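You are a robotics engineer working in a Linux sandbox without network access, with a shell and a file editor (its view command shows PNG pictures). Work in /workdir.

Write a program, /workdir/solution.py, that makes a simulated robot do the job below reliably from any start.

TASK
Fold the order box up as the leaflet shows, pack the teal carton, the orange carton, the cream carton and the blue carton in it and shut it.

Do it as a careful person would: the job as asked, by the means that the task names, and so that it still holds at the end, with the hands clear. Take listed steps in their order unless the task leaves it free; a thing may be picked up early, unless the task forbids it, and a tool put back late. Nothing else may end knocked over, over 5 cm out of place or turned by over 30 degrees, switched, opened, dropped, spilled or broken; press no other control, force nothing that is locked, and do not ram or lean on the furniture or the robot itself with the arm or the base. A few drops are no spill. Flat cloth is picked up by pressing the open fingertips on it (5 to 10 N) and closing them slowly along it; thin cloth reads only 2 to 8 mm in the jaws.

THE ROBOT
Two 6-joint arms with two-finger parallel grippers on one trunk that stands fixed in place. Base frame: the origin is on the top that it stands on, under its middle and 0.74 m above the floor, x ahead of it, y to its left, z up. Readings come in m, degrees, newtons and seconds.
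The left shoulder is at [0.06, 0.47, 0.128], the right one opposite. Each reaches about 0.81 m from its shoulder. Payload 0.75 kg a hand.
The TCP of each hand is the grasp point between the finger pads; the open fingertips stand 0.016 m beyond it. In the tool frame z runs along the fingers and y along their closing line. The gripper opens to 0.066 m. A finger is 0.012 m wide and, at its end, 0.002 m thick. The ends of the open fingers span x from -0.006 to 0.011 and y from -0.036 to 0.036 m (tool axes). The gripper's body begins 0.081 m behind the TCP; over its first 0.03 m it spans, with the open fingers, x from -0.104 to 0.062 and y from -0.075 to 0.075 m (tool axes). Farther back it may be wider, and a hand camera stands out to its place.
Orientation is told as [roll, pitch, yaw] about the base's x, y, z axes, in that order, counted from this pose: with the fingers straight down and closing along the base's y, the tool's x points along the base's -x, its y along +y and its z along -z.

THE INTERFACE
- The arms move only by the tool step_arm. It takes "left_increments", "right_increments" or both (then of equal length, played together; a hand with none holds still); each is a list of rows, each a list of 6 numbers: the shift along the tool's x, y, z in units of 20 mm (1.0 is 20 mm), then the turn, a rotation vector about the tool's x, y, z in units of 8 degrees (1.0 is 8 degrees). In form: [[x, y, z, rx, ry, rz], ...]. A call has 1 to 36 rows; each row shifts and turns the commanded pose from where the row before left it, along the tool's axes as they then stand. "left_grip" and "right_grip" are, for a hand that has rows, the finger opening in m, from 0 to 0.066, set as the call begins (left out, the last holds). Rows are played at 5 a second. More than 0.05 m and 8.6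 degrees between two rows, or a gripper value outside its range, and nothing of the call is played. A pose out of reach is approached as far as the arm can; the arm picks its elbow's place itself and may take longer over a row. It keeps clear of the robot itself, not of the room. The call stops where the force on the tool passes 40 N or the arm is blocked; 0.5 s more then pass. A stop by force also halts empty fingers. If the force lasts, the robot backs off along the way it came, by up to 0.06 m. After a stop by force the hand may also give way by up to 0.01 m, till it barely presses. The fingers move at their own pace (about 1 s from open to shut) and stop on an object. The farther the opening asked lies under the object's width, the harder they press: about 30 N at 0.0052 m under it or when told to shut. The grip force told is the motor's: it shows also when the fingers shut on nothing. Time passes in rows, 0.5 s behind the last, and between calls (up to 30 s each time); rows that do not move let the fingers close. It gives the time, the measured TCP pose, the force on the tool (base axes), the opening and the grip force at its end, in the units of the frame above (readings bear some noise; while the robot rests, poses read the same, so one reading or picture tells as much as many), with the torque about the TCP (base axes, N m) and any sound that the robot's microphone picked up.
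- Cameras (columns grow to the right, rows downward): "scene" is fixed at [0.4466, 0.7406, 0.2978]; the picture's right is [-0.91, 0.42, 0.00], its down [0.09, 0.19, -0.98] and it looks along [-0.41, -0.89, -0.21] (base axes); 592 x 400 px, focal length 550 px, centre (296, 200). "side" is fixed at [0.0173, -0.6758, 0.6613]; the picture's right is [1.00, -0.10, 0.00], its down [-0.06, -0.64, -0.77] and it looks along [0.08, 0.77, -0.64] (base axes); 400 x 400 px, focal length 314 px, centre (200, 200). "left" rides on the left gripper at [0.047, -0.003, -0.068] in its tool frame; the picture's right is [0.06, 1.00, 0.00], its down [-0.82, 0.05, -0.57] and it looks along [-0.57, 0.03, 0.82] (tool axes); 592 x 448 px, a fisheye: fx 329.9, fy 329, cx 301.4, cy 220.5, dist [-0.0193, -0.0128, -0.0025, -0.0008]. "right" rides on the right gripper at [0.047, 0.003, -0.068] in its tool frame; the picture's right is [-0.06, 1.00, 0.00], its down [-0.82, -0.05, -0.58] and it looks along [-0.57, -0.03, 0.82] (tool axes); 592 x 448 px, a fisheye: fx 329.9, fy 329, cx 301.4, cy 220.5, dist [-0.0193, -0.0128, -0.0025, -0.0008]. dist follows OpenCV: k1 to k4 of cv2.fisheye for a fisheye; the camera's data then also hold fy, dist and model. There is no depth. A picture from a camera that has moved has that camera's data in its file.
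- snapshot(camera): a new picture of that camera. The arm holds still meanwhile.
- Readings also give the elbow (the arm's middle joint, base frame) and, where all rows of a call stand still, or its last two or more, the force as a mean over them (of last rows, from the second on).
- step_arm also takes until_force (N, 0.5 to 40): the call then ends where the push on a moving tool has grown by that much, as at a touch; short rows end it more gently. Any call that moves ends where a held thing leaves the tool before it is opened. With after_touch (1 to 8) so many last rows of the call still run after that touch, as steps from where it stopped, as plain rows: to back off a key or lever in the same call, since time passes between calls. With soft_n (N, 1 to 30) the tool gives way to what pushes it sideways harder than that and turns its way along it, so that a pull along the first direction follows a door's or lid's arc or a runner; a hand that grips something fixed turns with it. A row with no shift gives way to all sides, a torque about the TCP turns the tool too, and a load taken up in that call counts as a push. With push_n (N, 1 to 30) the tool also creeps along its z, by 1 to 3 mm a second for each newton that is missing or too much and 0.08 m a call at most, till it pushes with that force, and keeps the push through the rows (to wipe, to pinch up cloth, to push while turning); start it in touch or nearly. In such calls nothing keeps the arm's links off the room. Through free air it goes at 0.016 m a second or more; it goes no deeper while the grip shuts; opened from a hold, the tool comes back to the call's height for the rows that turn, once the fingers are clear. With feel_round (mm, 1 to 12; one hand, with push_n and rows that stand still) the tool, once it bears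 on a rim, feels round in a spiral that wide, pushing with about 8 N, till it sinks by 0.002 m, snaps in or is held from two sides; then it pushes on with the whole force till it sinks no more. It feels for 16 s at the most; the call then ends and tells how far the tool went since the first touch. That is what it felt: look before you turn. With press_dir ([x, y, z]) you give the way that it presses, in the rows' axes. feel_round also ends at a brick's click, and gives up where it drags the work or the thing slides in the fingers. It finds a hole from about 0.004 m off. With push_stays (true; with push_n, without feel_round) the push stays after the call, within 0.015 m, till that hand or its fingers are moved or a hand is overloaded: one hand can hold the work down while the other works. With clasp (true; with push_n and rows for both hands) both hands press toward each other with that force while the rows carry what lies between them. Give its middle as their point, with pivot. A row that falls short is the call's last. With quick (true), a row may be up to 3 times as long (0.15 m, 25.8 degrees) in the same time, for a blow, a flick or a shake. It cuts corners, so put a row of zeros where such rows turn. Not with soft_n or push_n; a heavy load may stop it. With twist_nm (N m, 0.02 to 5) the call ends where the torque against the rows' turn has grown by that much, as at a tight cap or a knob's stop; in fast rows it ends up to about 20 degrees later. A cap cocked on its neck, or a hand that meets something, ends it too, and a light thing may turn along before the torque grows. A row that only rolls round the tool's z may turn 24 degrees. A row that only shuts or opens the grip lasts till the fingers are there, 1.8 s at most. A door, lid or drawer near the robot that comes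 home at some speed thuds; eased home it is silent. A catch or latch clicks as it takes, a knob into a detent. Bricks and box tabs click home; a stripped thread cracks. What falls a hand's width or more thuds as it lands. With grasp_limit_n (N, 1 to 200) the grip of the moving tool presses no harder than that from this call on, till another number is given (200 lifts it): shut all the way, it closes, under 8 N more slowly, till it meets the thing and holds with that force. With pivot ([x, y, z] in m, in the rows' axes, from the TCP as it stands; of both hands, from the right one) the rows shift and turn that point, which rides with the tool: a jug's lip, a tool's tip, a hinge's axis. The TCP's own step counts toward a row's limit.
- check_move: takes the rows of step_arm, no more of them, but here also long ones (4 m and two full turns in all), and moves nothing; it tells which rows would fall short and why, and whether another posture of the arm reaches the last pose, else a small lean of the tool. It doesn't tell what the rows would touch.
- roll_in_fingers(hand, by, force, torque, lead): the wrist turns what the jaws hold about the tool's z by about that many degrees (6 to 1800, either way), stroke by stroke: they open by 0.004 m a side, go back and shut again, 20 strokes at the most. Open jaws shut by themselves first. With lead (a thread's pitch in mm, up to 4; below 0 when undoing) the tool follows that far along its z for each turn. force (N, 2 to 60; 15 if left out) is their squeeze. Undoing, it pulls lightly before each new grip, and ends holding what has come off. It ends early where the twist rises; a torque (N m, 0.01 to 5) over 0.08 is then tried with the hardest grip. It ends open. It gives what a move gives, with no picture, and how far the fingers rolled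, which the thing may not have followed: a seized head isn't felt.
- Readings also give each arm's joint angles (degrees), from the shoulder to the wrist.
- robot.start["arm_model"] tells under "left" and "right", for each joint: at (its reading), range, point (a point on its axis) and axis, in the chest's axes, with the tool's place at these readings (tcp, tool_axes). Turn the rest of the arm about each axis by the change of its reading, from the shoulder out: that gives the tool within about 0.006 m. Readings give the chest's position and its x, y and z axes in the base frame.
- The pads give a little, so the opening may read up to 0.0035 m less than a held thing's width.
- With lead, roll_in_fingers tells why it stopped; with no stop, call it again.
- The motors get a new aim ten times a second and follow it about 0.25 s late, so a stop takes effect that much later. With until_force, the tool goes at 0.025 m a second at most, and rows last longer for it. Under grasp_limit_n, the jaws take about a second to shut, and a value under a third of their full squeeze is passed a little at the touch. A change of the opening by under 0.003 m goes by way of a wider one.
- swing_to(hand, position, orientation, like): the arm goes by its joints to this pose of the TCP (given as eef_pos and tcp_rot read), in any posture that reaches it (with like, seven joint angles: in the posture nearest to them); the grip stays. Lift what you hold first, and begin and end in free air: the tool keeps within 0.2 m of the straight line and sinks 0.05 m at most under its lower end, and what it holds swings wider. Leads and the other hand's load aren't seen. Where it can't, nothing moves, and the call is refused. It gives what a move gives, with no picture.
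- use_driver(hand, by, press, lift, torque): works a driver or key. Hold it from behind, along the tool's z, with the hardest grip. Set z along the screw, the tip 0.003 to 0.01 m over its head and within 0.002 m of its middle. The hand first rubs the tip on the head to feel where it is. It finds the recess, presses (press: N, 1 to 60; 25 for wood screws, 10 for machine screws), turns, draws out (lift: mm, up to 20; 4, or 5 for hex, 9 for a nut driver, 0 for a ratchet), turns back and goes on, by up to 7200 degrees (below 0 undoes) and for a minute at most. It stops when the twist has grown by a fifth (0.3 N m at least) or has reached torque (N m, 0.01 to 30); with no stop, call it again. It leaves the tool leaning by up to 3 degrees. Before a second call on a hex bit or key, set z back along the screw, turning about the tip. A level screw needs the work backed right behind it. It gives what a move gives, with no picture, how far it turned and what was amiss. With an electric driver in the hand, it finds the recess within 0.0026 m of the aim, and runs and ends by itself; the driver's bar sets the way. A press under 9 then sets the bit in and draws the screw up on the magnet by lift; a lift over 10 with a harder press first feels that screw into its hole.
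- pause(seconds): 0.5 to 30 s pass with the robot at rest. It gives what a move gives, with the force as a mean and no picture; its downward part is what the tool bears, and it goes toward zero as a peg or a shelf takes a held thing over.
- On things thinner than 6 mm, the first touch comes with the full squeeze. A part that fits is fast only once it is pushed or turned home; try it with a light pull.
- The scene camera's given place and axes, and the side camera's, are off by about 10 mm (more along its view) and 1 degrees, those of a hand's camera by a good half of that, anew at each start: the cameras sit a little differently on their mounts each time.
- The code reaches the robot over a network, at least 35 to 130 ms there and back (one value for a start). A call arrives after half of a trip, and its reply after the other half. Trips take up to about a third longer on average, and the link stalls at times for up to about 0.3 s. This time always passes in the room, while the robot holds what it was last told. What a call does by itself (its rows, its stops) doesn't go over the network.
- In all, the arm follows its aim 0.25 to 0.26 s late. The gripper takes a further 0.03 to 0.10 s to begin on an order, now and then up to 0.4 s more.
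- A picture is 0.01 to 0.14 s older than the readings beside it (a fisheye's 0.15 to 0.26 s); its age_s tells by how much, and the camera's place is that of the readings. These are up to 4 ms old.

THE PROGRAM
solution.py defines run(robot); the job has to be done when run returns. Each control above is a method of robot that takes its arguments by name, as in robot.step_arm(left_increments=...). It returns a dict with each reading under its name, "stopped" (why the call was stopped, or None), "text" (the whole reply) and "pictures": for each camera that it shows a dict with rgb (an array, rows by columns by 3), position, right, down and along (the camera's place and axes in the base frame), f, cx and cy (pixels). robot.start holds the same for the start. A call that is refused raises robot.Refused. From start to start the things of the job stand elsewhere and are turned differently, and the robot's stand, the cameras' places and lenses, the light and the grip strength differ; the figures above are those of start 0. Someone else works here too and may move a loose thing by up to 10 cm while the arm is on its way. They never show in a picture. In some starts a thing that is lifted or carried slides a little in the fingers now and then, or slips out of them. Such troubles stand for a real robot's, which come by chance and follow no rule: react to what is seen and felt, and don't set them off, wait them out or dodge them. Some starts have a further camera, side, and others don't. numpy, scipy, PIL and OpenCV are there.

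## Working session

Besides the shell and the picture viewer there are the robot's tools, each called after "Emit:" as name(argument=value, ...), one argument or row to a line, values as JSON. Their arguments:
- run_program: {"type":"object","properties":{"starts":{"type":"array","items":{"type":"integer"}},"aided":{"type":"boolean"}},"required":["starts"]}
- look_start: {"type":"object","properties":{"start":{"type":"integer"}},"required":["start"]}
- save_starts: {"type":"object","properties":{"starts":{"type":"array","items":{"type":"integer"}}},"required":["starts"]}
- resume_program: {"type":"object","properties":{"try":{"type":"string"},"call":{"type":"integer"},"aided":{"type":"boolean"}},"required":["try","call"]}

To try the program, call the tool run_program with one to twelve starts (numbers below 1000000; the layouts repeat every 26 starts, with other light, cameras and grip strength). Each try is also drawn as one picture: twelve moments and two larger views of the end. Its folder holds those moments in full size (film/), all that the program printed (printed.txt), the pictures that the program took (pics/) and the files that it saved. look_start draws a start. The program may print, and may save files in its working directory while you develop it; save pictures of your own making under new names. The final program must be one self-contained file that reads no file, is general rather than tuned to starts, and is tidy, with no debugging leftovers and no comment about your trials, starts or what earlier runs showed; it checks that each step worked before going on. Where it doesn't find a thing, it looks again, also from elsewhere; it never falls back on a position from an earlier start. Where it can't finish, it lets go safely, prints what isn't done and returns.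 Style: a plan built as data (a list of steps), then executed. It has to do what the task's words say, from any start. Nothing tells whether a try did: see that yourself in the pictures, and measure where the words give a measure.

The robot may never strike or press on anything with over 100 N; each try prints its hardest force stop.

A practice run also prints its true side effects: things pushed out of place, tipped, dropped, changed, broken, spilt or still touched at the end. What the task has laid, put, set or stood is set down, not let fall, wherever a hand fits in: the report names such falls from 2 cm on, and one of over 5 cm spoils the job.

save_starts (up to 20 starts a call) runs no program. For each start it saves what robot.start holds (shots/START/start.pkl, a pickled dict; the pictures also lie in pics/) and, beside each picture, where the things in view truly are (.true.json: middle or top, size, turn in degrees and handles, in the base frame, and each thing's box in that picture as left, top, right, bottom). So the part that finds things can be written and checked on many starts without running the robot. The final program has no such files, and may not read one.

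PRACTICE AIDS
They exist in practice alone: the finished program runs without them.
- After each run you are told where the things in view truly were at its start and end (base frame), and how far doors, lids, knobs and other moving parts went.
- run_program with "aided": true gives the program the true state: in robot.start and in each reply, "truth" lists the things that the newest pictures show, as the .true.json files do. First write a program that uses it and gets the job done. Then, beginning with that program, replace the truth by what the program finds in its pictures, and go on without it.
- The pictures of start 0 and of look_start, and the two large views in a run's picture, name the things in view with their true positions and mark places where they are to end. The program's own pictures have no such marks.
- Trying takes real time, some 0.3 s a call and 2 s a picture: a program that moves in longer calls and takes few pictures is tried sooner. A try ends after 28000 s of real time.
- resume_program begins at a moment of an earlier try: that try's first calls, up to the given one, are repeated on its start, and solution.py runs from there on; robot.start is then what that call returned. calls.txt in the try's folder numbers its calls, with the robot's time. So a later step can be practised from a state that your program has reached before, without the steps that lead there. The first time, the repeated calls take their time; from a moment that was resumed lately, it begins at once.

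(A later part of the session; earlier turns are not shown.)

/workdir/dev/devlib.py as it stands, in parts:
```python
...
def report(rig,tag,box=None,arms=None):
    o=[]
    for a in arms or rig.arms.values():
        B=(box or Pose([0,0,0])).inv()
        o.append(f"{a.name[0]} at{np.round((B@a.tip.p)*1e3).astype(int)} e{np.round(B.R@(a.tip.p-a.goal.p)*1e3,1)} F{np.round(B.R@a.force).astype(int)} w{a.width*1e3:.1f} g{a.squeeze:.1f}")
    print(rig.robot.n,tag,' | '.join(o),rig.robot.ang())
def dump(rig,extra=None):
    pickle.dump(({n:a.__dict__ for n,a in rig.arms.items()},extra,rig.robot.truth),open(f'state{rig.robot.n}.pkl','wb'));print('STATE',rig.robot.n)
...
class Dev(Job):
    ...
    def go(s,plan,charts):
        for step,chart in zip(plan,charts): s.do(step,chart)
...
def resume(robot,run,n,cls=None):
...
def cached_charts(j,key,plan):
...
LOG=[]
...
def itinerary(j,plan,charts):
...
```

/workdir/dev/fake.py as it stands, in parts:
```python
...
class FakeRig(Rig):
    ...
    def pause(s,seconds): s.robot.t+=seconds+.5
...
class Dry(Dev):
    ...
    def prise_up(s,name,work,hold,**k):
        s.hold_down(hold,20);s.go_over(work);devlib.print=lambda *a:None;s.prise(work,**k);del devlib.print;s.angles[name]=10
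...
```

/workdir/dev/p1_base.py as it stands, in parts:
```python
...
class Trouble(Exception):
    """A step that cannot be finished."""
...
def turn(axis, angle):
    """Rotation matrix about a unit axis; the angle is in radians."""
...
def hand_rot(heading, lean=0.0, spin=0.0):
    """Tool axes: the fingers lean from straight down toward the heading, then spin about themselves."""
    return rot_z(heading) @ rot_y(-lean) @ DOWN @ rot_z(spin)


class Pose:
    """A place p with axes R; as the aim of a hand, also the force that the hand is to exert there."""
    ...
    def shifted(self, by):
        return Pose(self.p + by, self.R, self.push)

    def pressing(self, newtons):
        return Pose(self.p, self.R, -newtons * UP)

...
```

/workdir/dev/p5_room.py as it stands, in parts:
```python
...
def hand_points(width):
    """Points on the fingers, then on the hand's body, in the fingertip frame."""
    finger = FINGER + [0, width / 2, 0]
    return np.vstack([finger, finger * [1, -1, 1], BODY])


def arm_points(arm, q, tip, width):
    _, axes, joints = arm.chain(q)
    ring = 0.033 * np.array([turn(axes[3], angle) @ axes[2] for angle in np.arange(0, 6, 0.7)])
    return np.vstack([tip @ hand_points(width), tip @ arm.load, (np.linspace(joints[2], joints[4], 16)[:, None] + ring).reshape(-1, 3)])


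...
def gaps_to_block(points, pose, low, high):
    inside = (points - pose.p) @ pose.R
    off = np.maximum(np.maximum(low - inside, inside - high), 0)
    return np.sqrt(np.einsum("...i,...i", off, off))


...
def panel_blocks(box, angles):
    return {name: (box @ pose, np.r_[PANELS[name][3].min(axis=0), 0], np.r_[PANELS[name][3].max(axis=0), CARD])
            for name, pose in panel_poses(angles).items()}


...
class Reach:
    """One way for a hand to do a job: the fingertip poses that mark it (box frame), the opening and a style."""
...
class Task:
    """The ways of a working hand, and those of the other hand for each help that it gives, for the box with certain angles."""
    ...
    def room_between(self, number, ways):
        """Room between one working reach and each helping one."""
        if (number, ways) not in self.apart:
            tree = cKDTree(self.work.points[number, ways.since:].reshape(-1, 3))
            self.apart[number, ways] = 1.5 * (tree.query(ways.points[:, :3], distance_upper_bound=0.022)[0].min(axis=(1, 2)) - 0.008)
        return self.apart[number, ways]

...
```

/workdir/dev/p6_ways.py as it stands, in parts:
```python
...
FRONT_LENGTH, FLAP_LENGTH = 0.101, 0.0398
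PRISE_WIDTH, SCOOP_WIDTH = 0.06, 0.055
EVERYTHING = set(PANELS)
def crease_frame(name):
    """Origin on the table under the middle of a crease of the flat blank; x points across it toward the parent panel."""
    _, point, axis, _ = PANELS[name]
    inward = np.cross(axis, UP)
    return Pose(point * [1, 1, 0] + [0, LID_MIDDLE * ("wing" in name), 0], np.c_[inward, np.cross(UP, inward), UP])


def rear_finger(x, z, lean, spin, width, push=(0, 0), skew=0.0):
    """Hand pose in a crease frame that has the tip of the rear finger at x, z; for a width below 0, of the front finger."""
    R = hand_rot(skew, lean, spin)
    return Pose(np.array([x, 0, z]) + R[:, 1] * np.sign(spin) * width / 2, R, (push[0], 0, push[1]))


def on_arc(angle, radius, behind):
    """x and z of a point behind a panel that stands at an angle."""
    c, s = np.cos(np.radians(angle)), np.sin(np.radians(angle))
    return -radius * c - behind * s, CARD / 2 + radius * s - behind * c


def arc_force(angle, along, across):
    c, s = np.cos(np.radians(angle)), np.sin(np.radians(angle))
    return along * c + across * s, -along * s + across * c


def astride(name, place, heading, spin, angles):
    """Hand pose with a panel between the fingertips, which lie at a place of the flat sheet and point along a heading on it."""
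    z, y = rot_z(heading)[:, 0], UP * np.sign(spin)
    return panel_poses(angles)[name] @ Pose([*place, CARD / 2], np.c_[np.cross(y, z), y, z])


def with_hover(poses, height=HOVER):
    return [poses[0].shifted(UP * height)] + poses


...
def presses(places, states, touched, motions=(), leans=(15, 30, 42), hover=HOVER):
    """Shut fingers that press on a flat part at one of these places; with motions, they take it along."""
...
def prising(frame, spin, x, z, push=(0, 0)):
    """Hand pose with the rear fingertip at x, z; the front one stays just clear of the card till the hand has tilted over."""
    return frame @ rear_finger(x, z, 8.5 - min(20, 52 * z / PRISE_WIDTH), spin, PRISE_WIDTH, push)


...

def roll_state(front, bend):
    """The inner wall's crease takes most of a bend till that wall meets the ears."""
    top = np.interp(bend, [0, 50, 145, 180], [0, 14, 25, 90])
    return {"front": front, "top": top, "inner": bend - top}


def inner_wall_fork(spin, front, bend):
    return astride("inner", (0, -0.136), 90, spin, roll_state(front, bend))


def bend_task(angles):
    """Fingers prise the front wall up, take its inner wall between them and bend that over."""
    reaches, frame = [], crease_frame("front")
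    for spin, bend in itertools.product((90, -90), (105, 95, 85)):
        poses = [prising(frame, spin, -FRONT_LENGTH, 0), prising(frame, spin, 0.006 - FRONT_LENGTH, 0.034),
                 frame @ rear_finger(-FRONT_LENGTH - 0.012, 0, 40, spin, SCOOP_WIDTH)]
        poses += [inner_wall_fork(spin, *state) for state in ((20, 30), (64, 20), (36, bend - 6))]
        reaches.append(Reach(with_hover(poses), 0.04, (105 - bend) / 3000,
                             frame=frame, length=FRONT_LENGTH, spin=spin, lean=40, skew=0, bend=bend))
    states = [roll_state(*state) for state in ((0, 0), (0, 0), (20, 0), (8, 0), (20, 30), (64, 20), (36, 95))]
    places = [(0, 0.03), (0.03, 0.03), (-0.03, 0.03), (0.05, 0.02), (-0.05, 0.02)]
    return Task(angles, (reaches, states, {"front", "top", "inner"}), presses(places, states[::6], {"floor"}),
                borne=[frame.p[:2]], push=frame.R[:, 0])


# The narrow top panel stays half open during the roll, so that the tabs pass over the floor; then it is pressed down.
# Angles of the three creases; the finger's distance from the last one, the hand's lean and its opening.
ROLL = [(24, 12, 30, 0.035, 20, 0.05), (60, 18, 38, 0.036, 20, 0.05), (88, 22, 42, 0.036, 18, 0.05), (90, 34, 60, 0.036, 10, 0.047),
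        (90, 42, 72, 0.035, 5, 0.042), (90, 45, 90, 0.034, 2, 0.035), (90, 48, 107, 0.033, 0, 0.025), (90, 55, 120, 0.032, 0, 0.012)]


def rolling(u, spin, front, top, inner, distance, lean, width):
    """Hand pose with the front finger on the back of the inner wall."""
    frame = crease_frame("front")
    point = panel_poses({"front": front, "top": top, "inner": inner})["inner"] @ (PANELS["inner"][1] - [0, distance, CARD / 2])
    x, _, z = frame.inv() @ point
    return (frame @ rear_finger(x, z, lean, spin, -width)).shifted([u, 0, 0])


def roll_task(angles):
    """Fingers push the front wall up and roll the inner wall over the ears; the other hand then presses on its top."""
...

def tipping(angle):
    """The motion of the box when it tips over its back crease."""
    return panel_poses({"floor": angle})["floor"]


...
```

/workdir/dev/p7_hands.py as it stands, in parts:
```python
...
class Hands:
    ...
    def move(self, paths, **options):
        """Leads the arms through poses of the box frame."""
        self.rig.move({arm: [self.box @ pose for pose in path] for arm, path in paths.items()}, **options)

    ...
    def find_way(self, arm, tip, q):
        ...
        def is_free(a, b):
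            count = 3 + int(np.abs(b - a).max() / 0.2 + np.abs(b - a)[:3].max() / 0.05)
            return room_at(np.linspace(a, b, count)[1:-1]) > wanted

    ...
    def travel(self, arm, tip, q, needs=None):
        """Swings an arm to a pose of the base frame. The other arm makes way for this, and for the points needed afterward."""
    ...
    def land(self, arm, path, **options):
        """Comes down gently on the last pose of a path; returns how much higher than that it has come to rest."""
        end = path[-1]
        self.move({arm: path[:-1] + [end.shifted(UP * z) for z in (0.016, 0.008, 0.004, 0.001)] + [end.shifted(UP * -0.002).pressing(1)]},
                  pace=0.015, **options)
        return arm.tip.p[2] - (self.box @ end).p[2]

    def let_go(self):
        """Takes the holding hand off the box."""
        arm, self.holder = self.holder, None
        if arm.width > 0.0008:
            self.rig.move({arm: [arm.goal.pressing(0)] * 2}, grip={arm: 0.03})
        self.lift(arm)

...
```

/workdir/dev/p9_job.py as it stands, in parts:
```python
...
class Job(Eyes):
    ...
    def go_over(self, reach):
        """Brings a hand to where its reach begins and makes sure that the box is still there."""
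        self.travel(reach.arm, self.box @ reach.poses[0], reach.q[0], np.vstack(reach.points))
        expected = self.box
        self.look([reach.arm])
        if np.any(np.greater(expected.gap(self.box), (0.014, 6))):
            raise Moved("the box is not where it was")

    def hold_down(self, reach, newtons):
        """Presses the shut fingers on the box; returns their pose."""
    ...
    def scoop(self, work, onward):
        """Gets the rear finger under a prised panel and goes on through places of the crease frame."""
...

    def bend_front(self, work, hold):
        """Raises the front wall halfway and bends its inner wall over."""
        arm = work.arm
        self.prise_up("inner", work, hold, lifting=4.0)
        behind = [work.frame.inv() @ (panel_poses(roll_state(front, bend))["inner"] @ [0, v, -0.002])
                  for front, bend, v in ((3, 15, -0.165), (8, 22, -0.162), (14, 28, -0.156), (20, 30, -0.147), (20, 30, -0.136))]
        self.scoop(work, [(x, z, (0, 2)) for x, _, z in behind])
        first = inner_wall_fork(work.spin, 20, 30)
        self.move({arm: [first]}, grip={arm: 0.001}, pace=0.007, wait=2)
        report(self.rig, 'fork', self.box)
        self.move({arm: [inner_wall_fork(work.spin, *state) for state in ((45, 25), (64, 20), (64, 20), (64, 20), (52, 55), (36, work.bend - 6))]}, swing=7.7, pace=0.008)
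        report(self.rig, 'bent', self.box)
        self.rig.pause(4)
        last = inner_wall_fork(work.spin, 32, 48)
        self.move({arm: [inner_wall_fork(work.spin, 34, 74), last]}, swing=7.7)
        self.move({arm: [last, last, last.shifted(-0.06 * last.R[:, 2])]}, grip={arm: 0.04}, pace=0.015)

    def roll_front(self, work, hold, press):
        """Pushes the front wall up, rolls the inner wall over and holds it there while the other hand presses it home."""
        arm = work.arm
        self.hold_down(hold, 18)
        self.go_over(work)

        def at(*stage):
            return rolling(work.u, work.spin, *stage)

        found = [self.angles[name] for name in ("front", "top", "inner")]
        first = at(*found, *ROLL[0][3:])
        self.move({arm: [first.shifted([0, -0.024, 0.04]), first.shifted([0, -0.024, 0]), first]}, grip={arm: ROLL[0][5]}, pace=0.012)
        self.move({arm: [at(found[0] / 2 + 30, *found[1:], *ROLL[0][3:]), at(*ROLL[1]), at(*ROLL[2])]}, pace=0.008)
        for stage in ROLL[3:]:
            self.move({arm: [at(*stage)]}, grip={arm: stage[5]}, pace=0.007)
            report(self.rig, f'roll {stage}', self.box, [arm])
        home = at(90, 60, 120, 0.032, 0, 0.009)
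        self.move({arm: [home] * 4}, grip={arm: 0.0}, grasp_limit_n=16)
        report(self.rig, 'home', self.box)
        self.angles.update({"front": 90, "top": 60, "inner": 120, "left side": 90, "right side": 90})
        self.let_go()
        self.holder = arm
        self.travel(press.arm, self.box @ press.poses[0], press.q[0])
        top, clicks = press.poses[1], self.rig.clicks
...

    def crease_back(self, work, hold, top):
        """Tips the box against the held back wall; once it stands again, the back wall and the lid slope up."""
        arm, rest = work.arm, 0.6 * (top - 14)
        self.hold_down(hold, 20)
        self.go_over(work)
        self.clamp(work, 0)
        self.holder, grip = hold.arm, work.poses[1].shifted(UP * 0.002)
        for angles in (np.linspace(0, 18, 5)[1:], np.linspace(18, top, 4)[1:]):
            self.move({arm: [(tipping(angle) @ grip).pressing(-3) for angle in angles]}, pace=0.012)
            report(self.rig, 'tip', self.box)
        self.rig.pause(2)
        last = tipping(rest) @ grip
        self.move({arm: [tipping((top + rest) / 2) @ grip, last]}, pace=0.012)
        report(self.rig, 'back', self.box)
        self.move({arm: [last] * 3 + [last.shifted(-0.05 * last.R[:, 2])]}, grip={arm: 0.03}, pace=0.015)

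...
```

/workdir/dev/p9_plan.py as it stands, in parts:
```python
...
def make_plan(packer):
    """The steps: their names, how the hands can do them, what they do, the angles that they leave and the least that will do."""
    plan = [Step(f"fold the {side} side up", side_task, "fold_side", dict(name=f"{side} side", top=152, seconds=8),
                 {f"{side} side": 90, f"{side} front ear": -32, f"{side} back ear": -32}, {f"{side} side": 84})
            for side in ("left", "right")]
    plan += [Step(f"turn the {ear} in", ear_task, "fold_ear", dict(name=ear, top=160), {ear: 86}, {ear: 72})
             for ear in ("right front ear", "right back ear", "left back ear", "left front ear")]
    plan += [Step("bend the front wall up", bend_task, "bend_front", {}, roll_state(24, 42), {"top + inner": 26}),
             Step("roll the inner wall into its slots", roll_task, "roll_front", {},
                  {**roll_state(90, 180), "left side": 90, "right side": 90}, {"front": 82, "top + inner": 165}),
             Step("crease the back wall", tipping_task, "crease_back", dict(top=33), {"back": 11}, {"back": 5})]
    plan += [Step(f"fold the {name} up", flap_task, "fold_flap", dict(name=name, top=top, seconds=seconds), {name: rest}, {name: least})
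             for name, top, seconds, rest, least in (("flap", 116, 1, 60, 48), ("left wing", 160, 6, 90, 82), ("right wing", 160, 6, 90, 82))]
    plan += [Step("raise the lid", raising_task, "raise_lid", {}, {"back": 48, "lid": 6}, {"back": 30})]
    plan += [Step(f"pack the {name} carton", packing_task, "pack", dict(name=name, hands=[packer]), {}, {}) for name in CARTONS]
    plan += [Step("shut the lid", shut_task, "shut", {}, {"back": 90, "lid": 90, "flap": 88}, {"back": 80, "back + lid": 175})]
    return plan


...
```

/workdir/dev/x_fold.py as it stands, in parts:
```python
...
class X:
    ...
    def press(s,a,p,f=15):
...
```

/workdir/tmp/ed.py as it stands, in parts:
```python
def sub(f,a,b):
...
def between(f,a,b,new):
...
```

```bash
cd /workdir; mkdir -p old/c10; cp dev/*.py old/c10/; cat tmp/ed.py; cat > tmp/e1.py <<'E'
import sys;sys.path.insert(0,'tmp')
from ed import *
f='dev/p6_ways.py'
between(f,'def roll_state(front, bend):','def tipping(angle):','''def roll_state(front, bend):
    """The inner wall's crease takes most of a bend till that wall meets the ears."""
    top = np.interp(bend, [0, 50, 145, 180], [0, 12, 20, 90])
    return {"front": front, "top": top, "inner": bend - top}


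def inner_wall_fork(spin, front, bend):
    pose = astride("inner", (0, -0.136), 90, spin, roll_state(front, bend))
    return pose.shifted(0.004 * pose.R[:, 0])


def bend_task(angles):
    """Fingers prise the inner wall up, take it between them, bend it over and lift the front wall by it."""
    reaches, frame = [], crease_frame("front")
    for spin, bend in itertools.product((90, -90), (135, 128)):
        poses = [prising(frame, spin, -FRONT_LENGTH, 0), prising(frame, spin, 0.006 - FRONT_LENGTH, 0.034),
                 frame @ rear_finger(-FRONT_LENGTH - 0.012, 0, 40, spin, SCOOP_WIDTH)]
        poses += [inner_wall_fork(spin, *state) for state in ((5, 45), (0, bend), (64, bend - 64))]
        reaches.append(Reach(with_hover(poses), 0.04, (135 - bend) / 1500,
                             frame=frame, length=FRONT_LENGTH, spin=spin, lean=40, skew=0, bend=bend))
    states = [roll_state(*state) for state in ((0, 0), (0, 0), (20, 0), (8, 0), (5, 45), (0, 135), (64, 70))]
    places = [(0, 0.035), (0.03, 0.035), (-0.03, 0.035), (0.05, 0.025), (-0.05, 0.025)]
    return Task(angles, (reaches, states, {"front", "top", "inner", "floor"}), presses(places, states[::6], {"floor"}),
                borne=[frame.p[:2]], push=frame.R[:, 0])


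# While the rear finger stands behind the raised front wall, the other one rolls the inner wall over the ears.
# Height of the rear fingertip, the hand's lean and its opening.
ROLL = [(0.044, 41, 0.058), (0.041, 35, 0.051), (0.035, 24, 0.048), (0.029, 13, 0.041), (0.025, 6, 0.032), (0.02, 2, 0.022), (0.016, 0, 0.013)]


def lifting_front(u, spin, angle, radius, behind):
    return (crease_frame("front") @ rear_finger(*on_arc(angle, radius, behind), 45, spin, OPEN)).shifted([u, 0, 0])


def rolling(u, spin, height, lean, width):
    return (crease_frame("front") @ rear_finger(-0.0035, height, lean, spin, width)).shifted([u, 0, 0])


def roll_task(angles):
    """Fingers push the front wall up and roll the inner wall over the ears; the other hand then presses on its top."""
    reaches = []
    for u, spin in itertools.product((0, 0.03, -0.03), (90, -90)):
        poses = [lifting_front(u, spin, *stage) for stage in ((25, 0.064, 0.006), (25, 0.04, 0.006), (90, 0.046, 0.002))]
        reaches.append(Reach(with_hover(poses + [rolling(u, spin, *ROLL[i]) for i in (3, -1)]), 0.055, abs(u) / 20, u=u, spin=spin))
    states = [roll_state(*state) for state in ((25, 70), (25, 70), (25, 70), (90, 70), (90, 120), (90, 175))]
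    tops = [Reach(with_hover([Pose([side * u, -0.066, 0.0545], hand_rot(90 + 90 * side + skew, lean, spin))], 0.03), 0.0,
                  (lean + abs(skew) / 2) / 8000)
            for side, u, skew, lean, spin in itertools.product((1, -1), (0.06, 0.078), (0, 25, -25, 45, -45), (0, 15, 28, 40), (90, -90))]
    return Task(angles, (reaches, states, {"front", "top", "inner", "floor"}),
                presses([(0, 0.04), (0.035, 0.04), (-0.035, 0.04), (0, 0.1)], states[::3], {"floor", "back"}),
                (tops, states[-1:] * 2, EVERYTHING, -1))


''')
f='dev/p9_job.py'
between(f,'    def bend_front(self, work, hold):','    def crease_back(','''    def bend_front(self, work, hold):
        """Bends the inner wall over, pressed on the table so that the narrow top panel stays flat, and lifts the front wall by it."""
        arm = work.arm

        def fork(front, bend, push=(0, 0)):
            pose = inner_wall_fork(work.spin, front, bend)
            return Pose(pose.p, pose.R, (0, *push))

        self.prise_up("inner", work, hold, lifting=4.0)
        self.scoop(work, [(-0.089, 0.014, (0, 2)), (-0.081, 0.026, (1, 2)), (-0.076, 0.029, (2, 2)), (-0.061, 0.013, (3, 0))])
        self.move({arm: [fork(5, 45)]}, grip={arm: 0.001}, pace=0.007, wait=2)
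        report(self.rig, 'fork', self.box)
        self.move({arm: [fork(0, bend, (0, -15)) for bend in np.linspace(52, 90, 6)]}, swing=7.7)
        report(self.rig, 'half', self.box)
        self.move({arm: [fork(0, bend, (0, -15)) for bend in np.linspace(90, work.bend, 7)[1:]]}, swing=7.7)
        report(self.rig, 'bent', self.box)
        self.rig.pause(4)
        self.move({arm: [fork(front, work.bend - front, arc_force(front, 0, 5)) for front in (3, 12, 25, 45, 64)]}, pace=0.008, wait=2)
        report(self.rig, 'lifted', self.box)
        last = fork(30, 72)
        self.move({arm: [fork(46, 72), last]}, swing=7.7)
        self.move({arm: [last, last, last.shifted(-0.06 * last.R[:, 2])]}, grip={arm: 0.04}, pace=0.015)

    def roll_front(self, work, hold, press):
        """Pushes the front wall up, rolls the inner wall over and holds it there while the other hand presses it home."""
        arm = work.arm
        self.hold_down(hold, 18)
        self.go_over(work)
        found = max(self.angles["front"], 18)
        stages = [(found, 0.064, 0.006), (found, 0.04, 0.005)] + [(angle, 0.04 + angle / 15000, 0.002) for angle in np.linspace(found, 90, 9)[1:]]
        path = [lifting_front(work.u, work.spin, *stage) for stage in stages]
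        self.move({arm: [path[0].shifted(UP * 0.04)] * 2 + path[:2]}, grip={arm: OPEN}, pace=0.012)
        report(self.rig, 'under', self.box, [arm])
        self.move({arm: path[2:]}, pace=0.012)
        report(self.rig, 'up', self.box, [arm])
        for stage in ROLL:
            self.move({arm: [rolling(work.u, work.spin, *stage)]}, grip={arm: stage[2]}, pace=0.007)
            report(self.rig, f'roll {stage}', self.box, [arm])
        home = rolling(work.u, work.spin, *ROLL[-1])
        home = home.shifted([0, -0.0682 - home.p[1], 0])
        self.move({arm: [home] * 4}, grip={arm: 0.0})
        report(self.rig, 'home', self.box)
        for newtons in (-12, 8, -16):
            if arm.width > 0.0105:
                self.move({arm: [home.pressing(newtons)] * 2 + [home]})
                report(self.rig, f'wiggle {newtons}', self.box)
        if not 0.006 < arm.width < 0.012:
            raise Trouble("the inner wall does not come up to the ears")
        self.angles.update({"front": 90, "top": 60, "inner": 120, "left side": 90, "right side": 90})
        self.let_go()
        self.holder = arm
        self.travel(press.arm, self.box @ press.poses[0], press.q[0])
        top, clicks = press.poses[1], self.rig.clicks
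        top, low = top.shifted(UP * (self.land(press.arm, [top]) - 0.002)), home.shifted(UP * -0.002).pressing(6)
        report(self.rig, 'landed', self.box)
        self.move({press.arm: [top.pressing(27)], arm: [low]}, wait=1, grip={arm: 0.0}, grasp_limit_n=16)
        report(self.rig, 'press', self.box)
        for limit in (10, 6):
            self.move({arm: [low] * 3}, grip={arm: 0.0}, grasp_limit_n=limit)
            report(self.rig, f'limit {limit}', self.box)
        if self.rig.clicks < clicks + 2:
            self.move({press.arm: [top.shifted(UP * -0.0015).pressing(30)]}, wait=2)
            report(self.rig, 'press', self.box)
        self.move({arm: [home] * 5}, grip={arm: 0.055}, grasp_limit_n=200)
        report(self.rig, 'open', self.box)
        self.move({press.arm: [top, top.shifted(UP * 0.06)], arm: [home, home.shifted(UP * 0.07)]})
        self.holder = None

''')
f='dev/p9_plan.py'
sub(f,'roll_state(24, 42), {"top + inner": 26})','roll_state(26, 68), {"front": 15, "top + inner": 55})')
f='dev/p5_room.py'
sub(f,'''ring = 0.033 * np.array([turn(axes[3], angle) @ axes[2] for angle in np.arange(0, 6, 0.7)])
    return np.vstack([tip @ hand_points(width), tip @ arm.load, (np.linspace(joints[2], joints[4], 16)[:, None] + ring).reshape(-1, 3)])''',
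'''ring = 0.046 * np.array([turn(axes[3], angle) @ axes[2] for angle in np.arange(0, 6, 0.45)])
    forearm = joints[2] + np.arange(0, 1.1, 0.06)[:, None, None] * (joints[4] - joints[2]) + ring
    return np.vstack([tip @ hand_points(width), tip @ arm.load, forearm.reshape(-1, 3)])''')
sub('dev/p7_hands.py','np.abs(b - a).max() / 0.2 +','np.abs(b - a).max() / 0.13 +')
E
python3 tmp/e1.py; grep -n 'def roll_state' dev/p6_ways.py; grep -n 'def tipping(' dev/p6_ways.py;  grep -n 'def crease_back' dev/p9_job.py; grep -n 'grasp_limit' dev/p9_job.py | cut -c1-60; cat dev/fake.py
```

```text
def sub(f,a,b):
    s=open(f).read(); assert s.count(a)==1,(f,a,s.count(a)); open(f,'w').write(s.replace(a,b))
def between(f,a,b,new):
    s=open(f).read(); i=s.index(a); j=s.index(b,i) if b else len(s); open(f,'w').write(s[:i]+new+s[j:])
146:def roll_state(front, bend):
200:def tipping(angle):
264:    def crease_back(self, work, hold, top):
103:        self.move({arm: [self.box.inv() @ arm.goal] * 4 
105:        self.move({arm: [at(0, rise), at(-0.003, 0.06), 
251:        self.move({press.arm: [top.pressing(27)], arm: [
254:            self.move({arm: [low] * 3}, grip={arm: 0.0},
259:        self.move({arm: [home] * 5}, grip={arm: 0.055}, 
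304:        self.rig.move({arm: [self.taking] * 5}, grip={ar
327:                      grip={arm: min(arm.width + 0.008, 
import sys; sys.path.insert(0,'/workdir/dev')
import devlib; from devlib import *
devlib.report=lambda *a,**k:None
class FakeRobot:
    class Refused(Exception): pass
    def __init__(s,n): s.start=pickle.load(open(f'/workdir/shots/{n}/start.pkl','rb'));s.n=0;s.t=0;s.truth={}
    def ang(s): return ''
class FakeRig(Rig):
    def take(s,r): pass
    def pause(s,seconds): s.robot.t+=seconds+.5
    def sync(s,a): pass
    def settle(s,a,q): a.q=q.copy()
    def play(s,plans,grip,options):
        n=len(next(iter(plans.values())));s.robot.t+=n*.2+.6;s.robot.n+=1;j=s.job
        for a in grip: a.width=.039 if options.get('grasp_limit_n')==18 else max(grip[a],0)
        worst={}
        for i in range(n):
            for a,p in plans.items():
                aim=a.chain(p[i][3])[0];d,t=a.command.gap(aim)
                if d>.05 or t>8.6: print('  ?? row too long',d,t)
                if np.abs(p[i][1]-a.q_goal).max()>.35: print('  ?? joint jump',np.degrees(p[i][1]-a.q_goal))
                a.goal,a.q_goal,a.way,a.q_command=p[i];a.q=a.q_goal;a.command=aim;a.squeeze=8
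            if i%2 and i<n-1: continue
            P=[j.points_of(a) for a in j.arms]
            g={'hands':gap_between(*P),'room':min(j.room.gaps(p).min() for p in P)}
            for k,v in g.items(): worst[k]=min(worst.get(k,1),v)
        bad={k:round(v*1e3) for k,v in worst.items() if v<.007}
        if bad: print('  ?? gaps',s.robot.n,bad)
    def swing(s,a,tip,q):
        q=a.joints_for(tip,q,a.way);s.robot.t+=1.2+np.abs(q-a.q).max()*.6;s.robot.n+=1
        a.goal,a.q_goal,a.q=tip,q,q;a.command=a.chain(q)[0]
class Dry(Dev):
    def __init__(s,n,layout=None):
        s.n=n;r=FakeRobot(n);s.rig=FakeRig(r);s.rig.job=s;s.arms=list(s.rig.arms.values());s.angles=dict.fromkeys(PANELS,0.);s.holder=None;s.cartons={}
        from layouts import truth
        b=truth(n)['order box'];s.box=on_table(*b['centre'][:2],b['yaw']);way=np.sign(s.box.R[0,1]);s.room=room_for('A' if b['yaw']>0 else 'B',truth(n).get('picking tray'),s.find_leaflet(None,way,None))
        for a in s.arms: t=parking_place(a);s.rig.swing(a,t,a.joints_along(t)[0])
    def look(s,arms,loose=()): s.rig.pause(.5)
    def save(s): pass
    def find_carton(s,name,arm=None):
        from layouts import truth
        t=truth(s.n)[name+' carton'];return s.cartons.setdefault(name,Pose([*t['centre'][:2],.004],rot_z(t['yaw'])))
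    def prise_up(s,name,work,hold,**k):
        s.hold_down(hold,20);s.go_over(work);devlib.print=lambda *a:None;s.prise(work,**k);del devlib.print;s.angles[name]=10
    def say(s,tag): print('##',s.rig.robot.n,tag,f't={s.rig.robot.t:.0f} cpu={time.process_time():.0f}')

if __name__=='__main__':
    j=Dry(int(sys.argv[1]));plan=make_plan("left" if j.box.yaw>0 else "right");charts=make_charts(plan,dict(j.angles),j.arms,j.room);print(sys.argv[1],'charts',time.process_time())
    itinerary(j,plan,charts)
    if len(sys.argv)>2: j.go(plan,charts);j.clear_hands()
    import resource;print('rss',resource.getrusage(0).ru_maxrss>>10)
```

```bash
cd /workdir; python3 - <<'E'
import sys;sys.path.insert(0,'tmp')
from ed import *
f='dev/p9_job.py'
sub(f,'''        self.angles.update({"front": 90, "top": 60,''','''        self.move({arm: [home]}, grip={arm: 0.0}, grasp_limit_n=16)
        self.angles.update({"front": 90, "top": 60,''')
sub(f,'wait=1, grip={arm: 0.0}, grasp_limit_n=16)','wait=1)')
E
cat >> dev/devlib.py <<'E'
def go_on(robot,run,n,first,last=None,cls=None):
    j=resume(robot,run,n,cls);plan=make_plan(j.packer);charts=cached_charts(j,run,plan)
    itinerary(j,plan[first:],charts[first:])
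    try: j.go(plan[first:last],charts[first:last])
    except Trouble as e: print('GAVE UP',e)
    finally: pickle.dump(LOG,open('log.pkl','wb'))
    return j
E
cat > solution.py <<'E'
import sys; sys.path.insert(0,'/workdir/dev')
import devlib
def run(robot):
    devlib.go_on(robot,'054_start13',170,6,9)
E
(OMP_NUM_THREADS=1 python3 dev/fake.py 13 go > tmp/f13.txt 2>&1 &  OMP_NUM_THREADS=1 python3 dev/fake.py 2 go > tmp/f2.txt 2>&1 & wait); grep -v 'use room\|over\|^prise' tmp/f13.txt | cut -c1-200 | head -50; grep -v 'use room\|over\|^prise' tmp/f2.txt | cut -c1-200 | head -50; nproc
```

```text
13 charts 68.971941159
total inf flsu:0 frsu:0 trfei:0 trbei:0 tlbei:10 tlfei:13 bfwu:0 riwiis:13 
   ->(4,-18,-70)n17 toll0/0 cbw:20 ffu:20 flwu:20 frwu:20 rl:7 
   ->(16,-10,-160)n9 toll0/0 ptc:19 poc:19 pcc:19 pbc:19 sl:20
fold the left side up: there is no room for the hands
## 4 fold the left side up t=7 cpu=69
fold the left side up: there is no room for the hands
## 6 fold the left side up t=10 cpu=69
fold the left side up: there is no room for the hands
## 8 fold the left side up t=13 cpu=69
fold the left side up: there is no room for the hands
## 10 fold the left side up t=16 cpu=69
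fold the left side up: there is no room for the hands
## 12 fold the left side up t=19 cpu=69
Traceback (most recent call last):
  File "/workdir/dev/fake.py", line 50, in <module>
    if len(sys.argv)>2: j.go(plan,charts);j.clear_hands()
                        ~~~~^^^^^^^^^^^^^
  File "/workdir/dev/devlib.py", line 84, in go
    for step,chart in zip(plan,charts): s.do(step,chart)
                                        ~~~~^^^^^^^^^^^^
  File "/workdir/dev/devlib.py", line 71, in do
    try: Job.do(s,step,chart)
         ~~~~~~^^^^^^^^^^^^^^
  File "/workdir/dev/p9_job.py", line 416, in do
    raise Trouble("it does not work")
devlib.Trouble: it does not work
2 charts 122.491384153
total inf flsu:20 frsu:0 trfei:6 trbei:17 tlbei:11 tlfei:10 bfwu:0 
   ->(30,-2,0)n10 toll400/400 riwiis:20 cbw:20 
   ->(34,-6,20)n2 toll0/0 ffu:19 flwu:20 frwu:20 rl:7 ptc:20 poc:20 pcc:20 pbc:20 sl:20
## 15 fold the left side up t=46 cpu=123
fold the right side up: there is no room for the hands
## 18 fold the right side up t=52 cpu=123
fold the right side up: there is no room for the hands
## 19 fold the right side up t=54 cpu=123
fold the right side up: there is no room for the hands
## 20 fold the right side up t=56 cpu=123
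fold the right side up: there is no room for the hands
## 21 fold the right side up t=58 cpu=123
fold the right side up: there is no room for the hands
## 22 fold the right side up t=60 cpu=123
Traceback (most recent call last):
  File "/workdir/dev/fake.py", line 50, in <module>
    if len(sys.argv)>2: j.go(plan,charts);j.clear_hands()
                        ~~~~^^^^^^^^^^^^^
  File "/workdir/dev/devlib.py", line 84, in go
    for step,chart in zip(plan,charts): s.do(step,chart)
                                        ~~~~^^^^^^^^^^^^
  File "/workdir/dev/devlib.py", line 71, in do
    try: Job.do(s,step,chart)
         ~~~~~~^^^^^^^^^^^^^^
  File "/workdir/dev/p9_job.py", line 416, in do
    raise Trouble("it does not work")
devlib.Trouble: it does not work
2
```

```bash
cd /workdir; cat > tmp/t1.py <<'E'
import sys;sys.path.insert(0,'/workdir/dev')
from fake import *
j=Dry(13);plan=make_plan('left');A=dict(j.angles)
for s in plan[:6]: A.update(s.result)
t=bend_task(A);print(len(t.work.reaches),t.work.room*1e3,[len(h.reaches) for h in t.helps])
for i in range(len(t.work.reaches)): print(np.sort(t.room_between(i,t.helps[0]))[::-1][:8]*1e3)
for spin in (90,-90):
  for st in ((5,45),(0,135),(0,128),(64,70)):
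    p=inner_wall_fork(spin,*st);P=p@hand_points(.04);o=[]
    for n,b in panel_blocks(Pose([0,0,0]),{**A,**roll_state(*st)}).items():
        g=gaps_to_block(P,*b)
        if g.min()<.01: o.append(f'{n} f{g[:FINGERS].min()*1e3:.1f} b{g[FINGERS:].min()*1e3:.1f}')
    print(spin,st,p.p*1e3,P[FINGERS:,2].min()*1e3,o)
E
python3 tmp/t1.py
```

```text
4 [20. 20. 20. 20.] [389]
[-4.48 -4.99 -6.18 -6.37 -6.37 -6.39 -6.51 -6.52]
[ 0.62 -1.05 -2.18 -2.26 -4.91 -5.08 -5.09 -5.14]
[-4.23 -4.99 -5.85 -6.16 -6.18 -6.41 -6.53 -6.73]
[ 0.62 -0.92 -2.18 -3.04 -4.15 -5.08 -5.14 -5.16]
90 (5, 45) [  -4.   -132.19   14.8 ] 35.533899874982346 []
90 (0, 135) [  -4.   -119.57   10.44] 21.05061337372042 ['floor f7.6 b18.1', 'front f0.0 b58.5']
90 (0, 128) [  -4.   -120.45   11.14] 35.88271650349525 ['front f0.0 b65.0']
90 (64, 70) [ -4.   -87.55  58.33] 70.9738998117123 []
-90 (5, 45) [   4.   -132.19   14.8 ] 35.533899874982346 []
-90 (0, 135) [   4.   -119.57   10.44] 21.05061337372042 ['floor f7.6 b18.1', 'front f0.0 b58.5']
-90 (0, 128) [   4.   -120.45   11.14] 35.88271650349525 ['front f0.0 b65.0']
-90 (64, 70) [  4.   -87.55  58.33] 70.97389981171229 []
```

```bash
cd /workdir; cat >> tmp/t1.py <<'E'
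H=t.helps[0]
for i in (0,1):
  for k in (5,6,7):
    if k>=t.work.points.shape[1]: continue
    tree=cKDTree(t.work.points[i,k])
    for hv in (0,1):
        d=tree.query(H.points[:,hv])[0].min(axis=1);o=np.argsort(-d)[:4]
        print(i,k,hv,[(round(d[x]*1e3),(H.P[x,1]*1e3).round().tolist(),H.R[x,1][:,2].round(1).tolist(),H.R[x,1][:,0].round(1).tolist()) for x in o][:2],(d>.02).sum())
E
python3 tmp/t1.py | tail -8
```

```text
0 5 0 [(9, [30.0, 35.0, 3.0], [-0.3, -0.6, -0.7], [0.4, 0.6, -0.7]), (8, [30.0, 35.0, 3.0], [-0.3, -0.6, -0.7], [-0.9, 0.5, -0.0])] 0
0 5 1 [(13, [30.0, 35.0, 3.0], [-0.3, -0.6, -0.7], [-0.9, 0.5, -0.0]), (9, [30.0, 35.0, 3.0], [0.2, -0.4, -0.9], [0.4, -0.7, 0.5])] 0
0 6 0 [(8, [-30.0, 35.0, 3.0], [0.7, 0.0, -0.7], [-0.0, 1.0, -0.0]), (8, [50.0, 25.0, 3.0], [-0.0, -0.7, -0.7], [-1.0, 0.0, -0.0])] 0
0 6 1 [(15, [-30.0, 35.0, 3.0], [0.3, -0.6, -0.7], [0.9, 0.5, -0.0]), (14, [-50.0, 25.0, 3.0], [-0.0, -0.7, -0.7], [1.0, -0.0, -0.0])] 0
1 5 0 [(10, [0.0, 35.0, 3.0], [-0.0, -0.7, -0.7], [0.0, 0.7, -0.7]), (10, [-30.0, 35.0, 3.0], [0.3, -0.6, -0.7], [-0.4, 0.6, -0.7])] 0
1 5 1 [(29, [50.0, 25.0, 3.0], [-0.0, -0.7, -0.7], [-1.0, 0.0, -0.0]), (26, [30.0, 35.0, 3.0], [-0.3, -0.6, -0.7], [-0.9, 0.5, -0.0])] 8
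1 6 0 [(9, [50.0, 25.0, 3.0], [-0.0, -0.7, -0.7], [-1.0, 0.0, -0.0]), (8, [-30.0, 35.0, 3.0], [0.7, 0.0, -0.7], [-0.0, 1.0, -0.0])] 0
1 6 1 [(16, [-30.0, 35.0, 3.0], [0.3, -0.6, -0.7], [0.9, 0.5, -0.0]), (15, [-30.0, 35.0, 3.0], [0.7, 0.0, -0.7], [-0.0, 1.0, -0.0])] 0
```

```bash
cd /workdir; python3 - <<'E'
import sys;sys.path.insert(0,'tmp')
from ed import *
f='dev/p6_ways.py'
sub(f,'(90, -90), (135, 128)):','(90, -90), (126, 119)):')
sub(f,'(0, bend), (64, bend - 64))]','(0, bend), (60, 54))]')
sub(f,'(135 - bend) / 1500','(126 - bend) / 1500')
sub(f,'(0, 135), (64, 70))]','(0, 122), (60, 54))]')
f='dev/p9_job.py'
sub(f,'''[fork(front, work.bend - front, arc_force(front, 0, 5)) for front in (3, 12, 25, 45, 64)]''','''[fork(front, 114 - front, arc_force(front, 0, 5)) for front in (3, 12, 25, 45, 60)]''')
sub(f,'''last = fork(30, 72)
        self.move({arm: [fork(46, 72), last]}, swing=7.7)''','''last = fork(28, 66)
        self.move({arm: [fork(44, 62), last]}, swing=7.7)''')
sub('dev/p9_plan.py','roll_state(26, 68), {"front": 15, "top + inner": 55})','roll_state(25, 64), {"front": 15, "top + inner": 50})')
E
python3 tmp/t1.py | head -5
```

```text
4 [20. 20. 20. 20.] [422]
[ 1.97  1.69  1.27 -0.25 -0.32 -0.38 -1.04 -1.45]
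[  inf   inf 17.33 17.23 16.6  12.02 10.83  9.4 ]
[ 2.19  1.84  1.72  0.43 -0.25 -1.19 -1.19 -1.27]
[  inf   inf 17.72 17.57 16.6  12.02 10.83  9.4 ]
```

```bash
cd /workdir; python3 - <<'E'
import sys;sys.path.insert(0,'tmp')
from ed import *
f='dev/p6_ways.py'
sub(f,'(90, -90), (126, 119)):','(90, -90), (120, 113)):')
sub(f,'(0, bend), (60, 54))]','(0, bend), (60, 52))]')
sub(f,'(126 - bend) / 1500','(120 - bend) / 1500')
sub(f,'(0, 122), (60, 54))]','(0, 118), (60, 52))]')
f='dev/p9_job.py'
sub(f,'114 - front','112 - front')
sub(f,'''fork(28, 66)
        self.move({arm: [fork(44, 62), last]}''','''fork(28, 62)
        self.move({arm: [fork(44, 58), last]}''')
sub('dev/p9_plan.py','roll_state(25, 64), {"front": 15, "top + inner": 50})','roll_state(25, 60), {"front": 15, "top + inner": 45})')
E
sed -i 's/\[:8\]\*1e3)/[:24:3]*1e3)/' tmp/t1.py; python3 tmp/t1.py | head -5;(OMP_NUM_THREADS=1 python3 dev/fake.py 13 go > tmp/f13.txt 2>&1 &  OMP_NUM_THREADS=1 python3 dev/fake.py 2 go > tmp/f2.txt 2>&1 & wait); grep -v 'use room\|over\|^prise' tmp/f13.txt | cut -c1-200 | head -50; grep -v 'use room\|over\|^prise' tmp/f2.txt | cut -c1-200 | head -50
```

```text
4 [20. 20. 20. 20.] [437]
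[  inf 15.65 11.66  7.54  3.01  1.19 -0.29 -1.12]
[  inf   inf 16.37 15.49 14.48 12.4   9.36  6.6 ]
[  inf 15.39 11.99  8.1   2.99  1.26  0.32 -1.16]
[  inf   inf 16.37 15.49 14.48 12.4   9.36  6.6 ]
13 charts 74.618049453
total 171 
   ->(20,-14,100)n2 toll0/0 flsu:20 frsu:15 trfei:18 trbei:18 tlbei:12 tlfei:18 
   ->(20,-18,40)n6 toll0/0 bfwu:20 
   ->(20,-18,80)n4 toll0/0 riwiis:20 
   ->(4,-18,-70)n15 toll0/0 cbw:20 ffu:20 flwu:20 frwu:20 rl:7 
   ->(16,-10,-160)n9 toll0/0 ptc:19 poc:19 pcc:19 pbc:19 sl:20
   shift [ 158. -134.] 99 -> [ 200. -140.] 100 2
## 24 fold the left side up t=67 cpu=76
## 38 fold the right side up t=112 cpu=76
## 47 turn the right front ear in t=140 cpu=77
## 56 turn the right back ear in t=168 cpu=77
## 65 turn the left back ear in t=198 cpu=77
## 75 turn the left front ear in t=227 cpu=79
   shift [ 200. -140.] 100 -> [ 200. -180.] 40 6
## 100 bend the front wall up t=289 cpu=79
   shift [ 200. -180.] 40 -> [ 200. -180.] 80 4
roll the inner wall into its slots: the inner wall does not come up to the ears
## 123 roll the inner wall into its slots t=330 cpu=80
roll the inner wall into its slots: the inner wall does not come up to the ears
## 139 roll the inner wall into its slots t=356 cpu=80
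   shift [ 200. -180.] 80 -> [ 200. -140.] 80 2
roll the inner wall into its slots: the inner wall does not come up to the ears
## 160 roll the inner wall into its slots t=393 cpu=81
   shift [ 200. -140.] 80 -> [ 160. -160.] 90 2
roll the inner wall into its slots: the inner wall does not come up to the ears
## 181 roll the inner wall into its slots t=430 cpu=81
   shift [ 160. -160.] 90 -> [ 160. -200.] 80 2
roll the inner wall into its slots: the inner wall does not come up to the ears
## 204 roll the inner wall into its slots t=471 cpu=85
Traceback (most recent call last):
  File "/workdir/dev/fake.py", line 50, in <module>
    if len(sys.argv)>2: j.go(plan,charts);j.clear_hands()
                        ~~~~^^^^^^^^^^^^^
  File "/workdir/dev/devlib.py", line 84, in go
    for step,chart in zip(plan,charts): s.do(step,chart)
                                        ~~~~^^^^^^^^^^^^
  File "/workdir/dev/devlib.py", line 71, in do
    try: Job.do(s,step,chart)
         ~~~~~~^^^^^^^^^^^^^^
  File "/workdir/dev/p9_job.py", line 416, in do
    raise Trouble("it does not work")
devlib.Trouble: it does not work
2 charts 135.862614659
total 99 flsu:20 
   ->(16,6,-70)n2 toll0/1 frsu:13 trfei:20 
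   ->(26,4,20)n9 toll1/0 trbei:20 tlbei:20 tlfei:20 bfwu:15 riwiis:20 cbw:20 
   ->(34,-6,20)n5 toll0/0 ffu:19 flwu:20 frwu:20 rl:7 ptc:20 poc:20 pcc:20 pbc:20 sl:20
## 15 fold the left side up t=46 cpu=136
   shift [154.  23.] -84 -> [160.  60.] -70 2
## 33 fold the right side up t=99 cpu=136
## 42 turn the right front ear in t=126 cpu=137
   shift [160.  60.] -70 -> [260.  40.] 20 9
## 58 turn the right back ear in t=169 cpu=139
## 70 turn the left back ear in t=201 cpu=139
## 80 turn the left front ear in t=230 cpu=140
## 97 bend the front wall up t=275 cpu=140
roll the inner wall into its slots: the inner wall does not come up to the ears
## 115 roll the inner wall into its slots t=305 cpu=140
roll the inner wall into its slots: the inner wall does not come up to the ears
## 131 roll the inner wall into its slots t=331 cpu=140
   shift [260.  40.] 20 -> [280.   0.] 20 2
  ?? gaps 137 {'hands': 2}
roll the inner wall into its slots: the inner wall does not come up to the ears
## 154 roll the inner wall into its slots t=371 cpu=141
   shift [280.   0.] 20 -> [320. -40.] 10 2
roll the inner wall into its slots: the inner wall does not come up to the ears
## 178 roll the inner wall into its slots t=415 cpu=144
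   shift [320. -40.] 10 -> [320.   0.] 10 2
roll the inner wall into its slots: the inner wall does not come up to the ears
## 202 roll the inner wall into its slots t=459 cpu=148
Traceback (most recent call last):
  File "/workdir/dev/fake.py", line 50, in <module>
    if len(sys.argv)>2: j.go(plan,charts);j.clear_hands()
                        ~~~~^^^^^^^^^^^^^
  File "/workdir/dev/devlib.py", line 84, in go
    for step,chart in zip(plan,charts): s.do(step,chart)
                                        ~~~~^^^^^^^^^^^^
  File "/workdir/dev/devlib.py", line 71, in do
    try: Job.do(s,step,chart)
         ~~~~~~^^^^^^^^^^^^^^
  File "/workdir/dev/p9_job.py", line 416, in do
    raise Trouble("it does not work")
devlib.Trouble: it does not work
```

```bash
cd /workdir; python3 - <<'E'
import sys;sys.path.insert(0,'tmp')
from ed import *
sub('dev/fake.py',"else max(grip[a],0)","else .009 if j.step.startswith('roll') and j.holder and .012<a.width<.014 else max(grip[a],0)")
E
```

```text
(no output)
```

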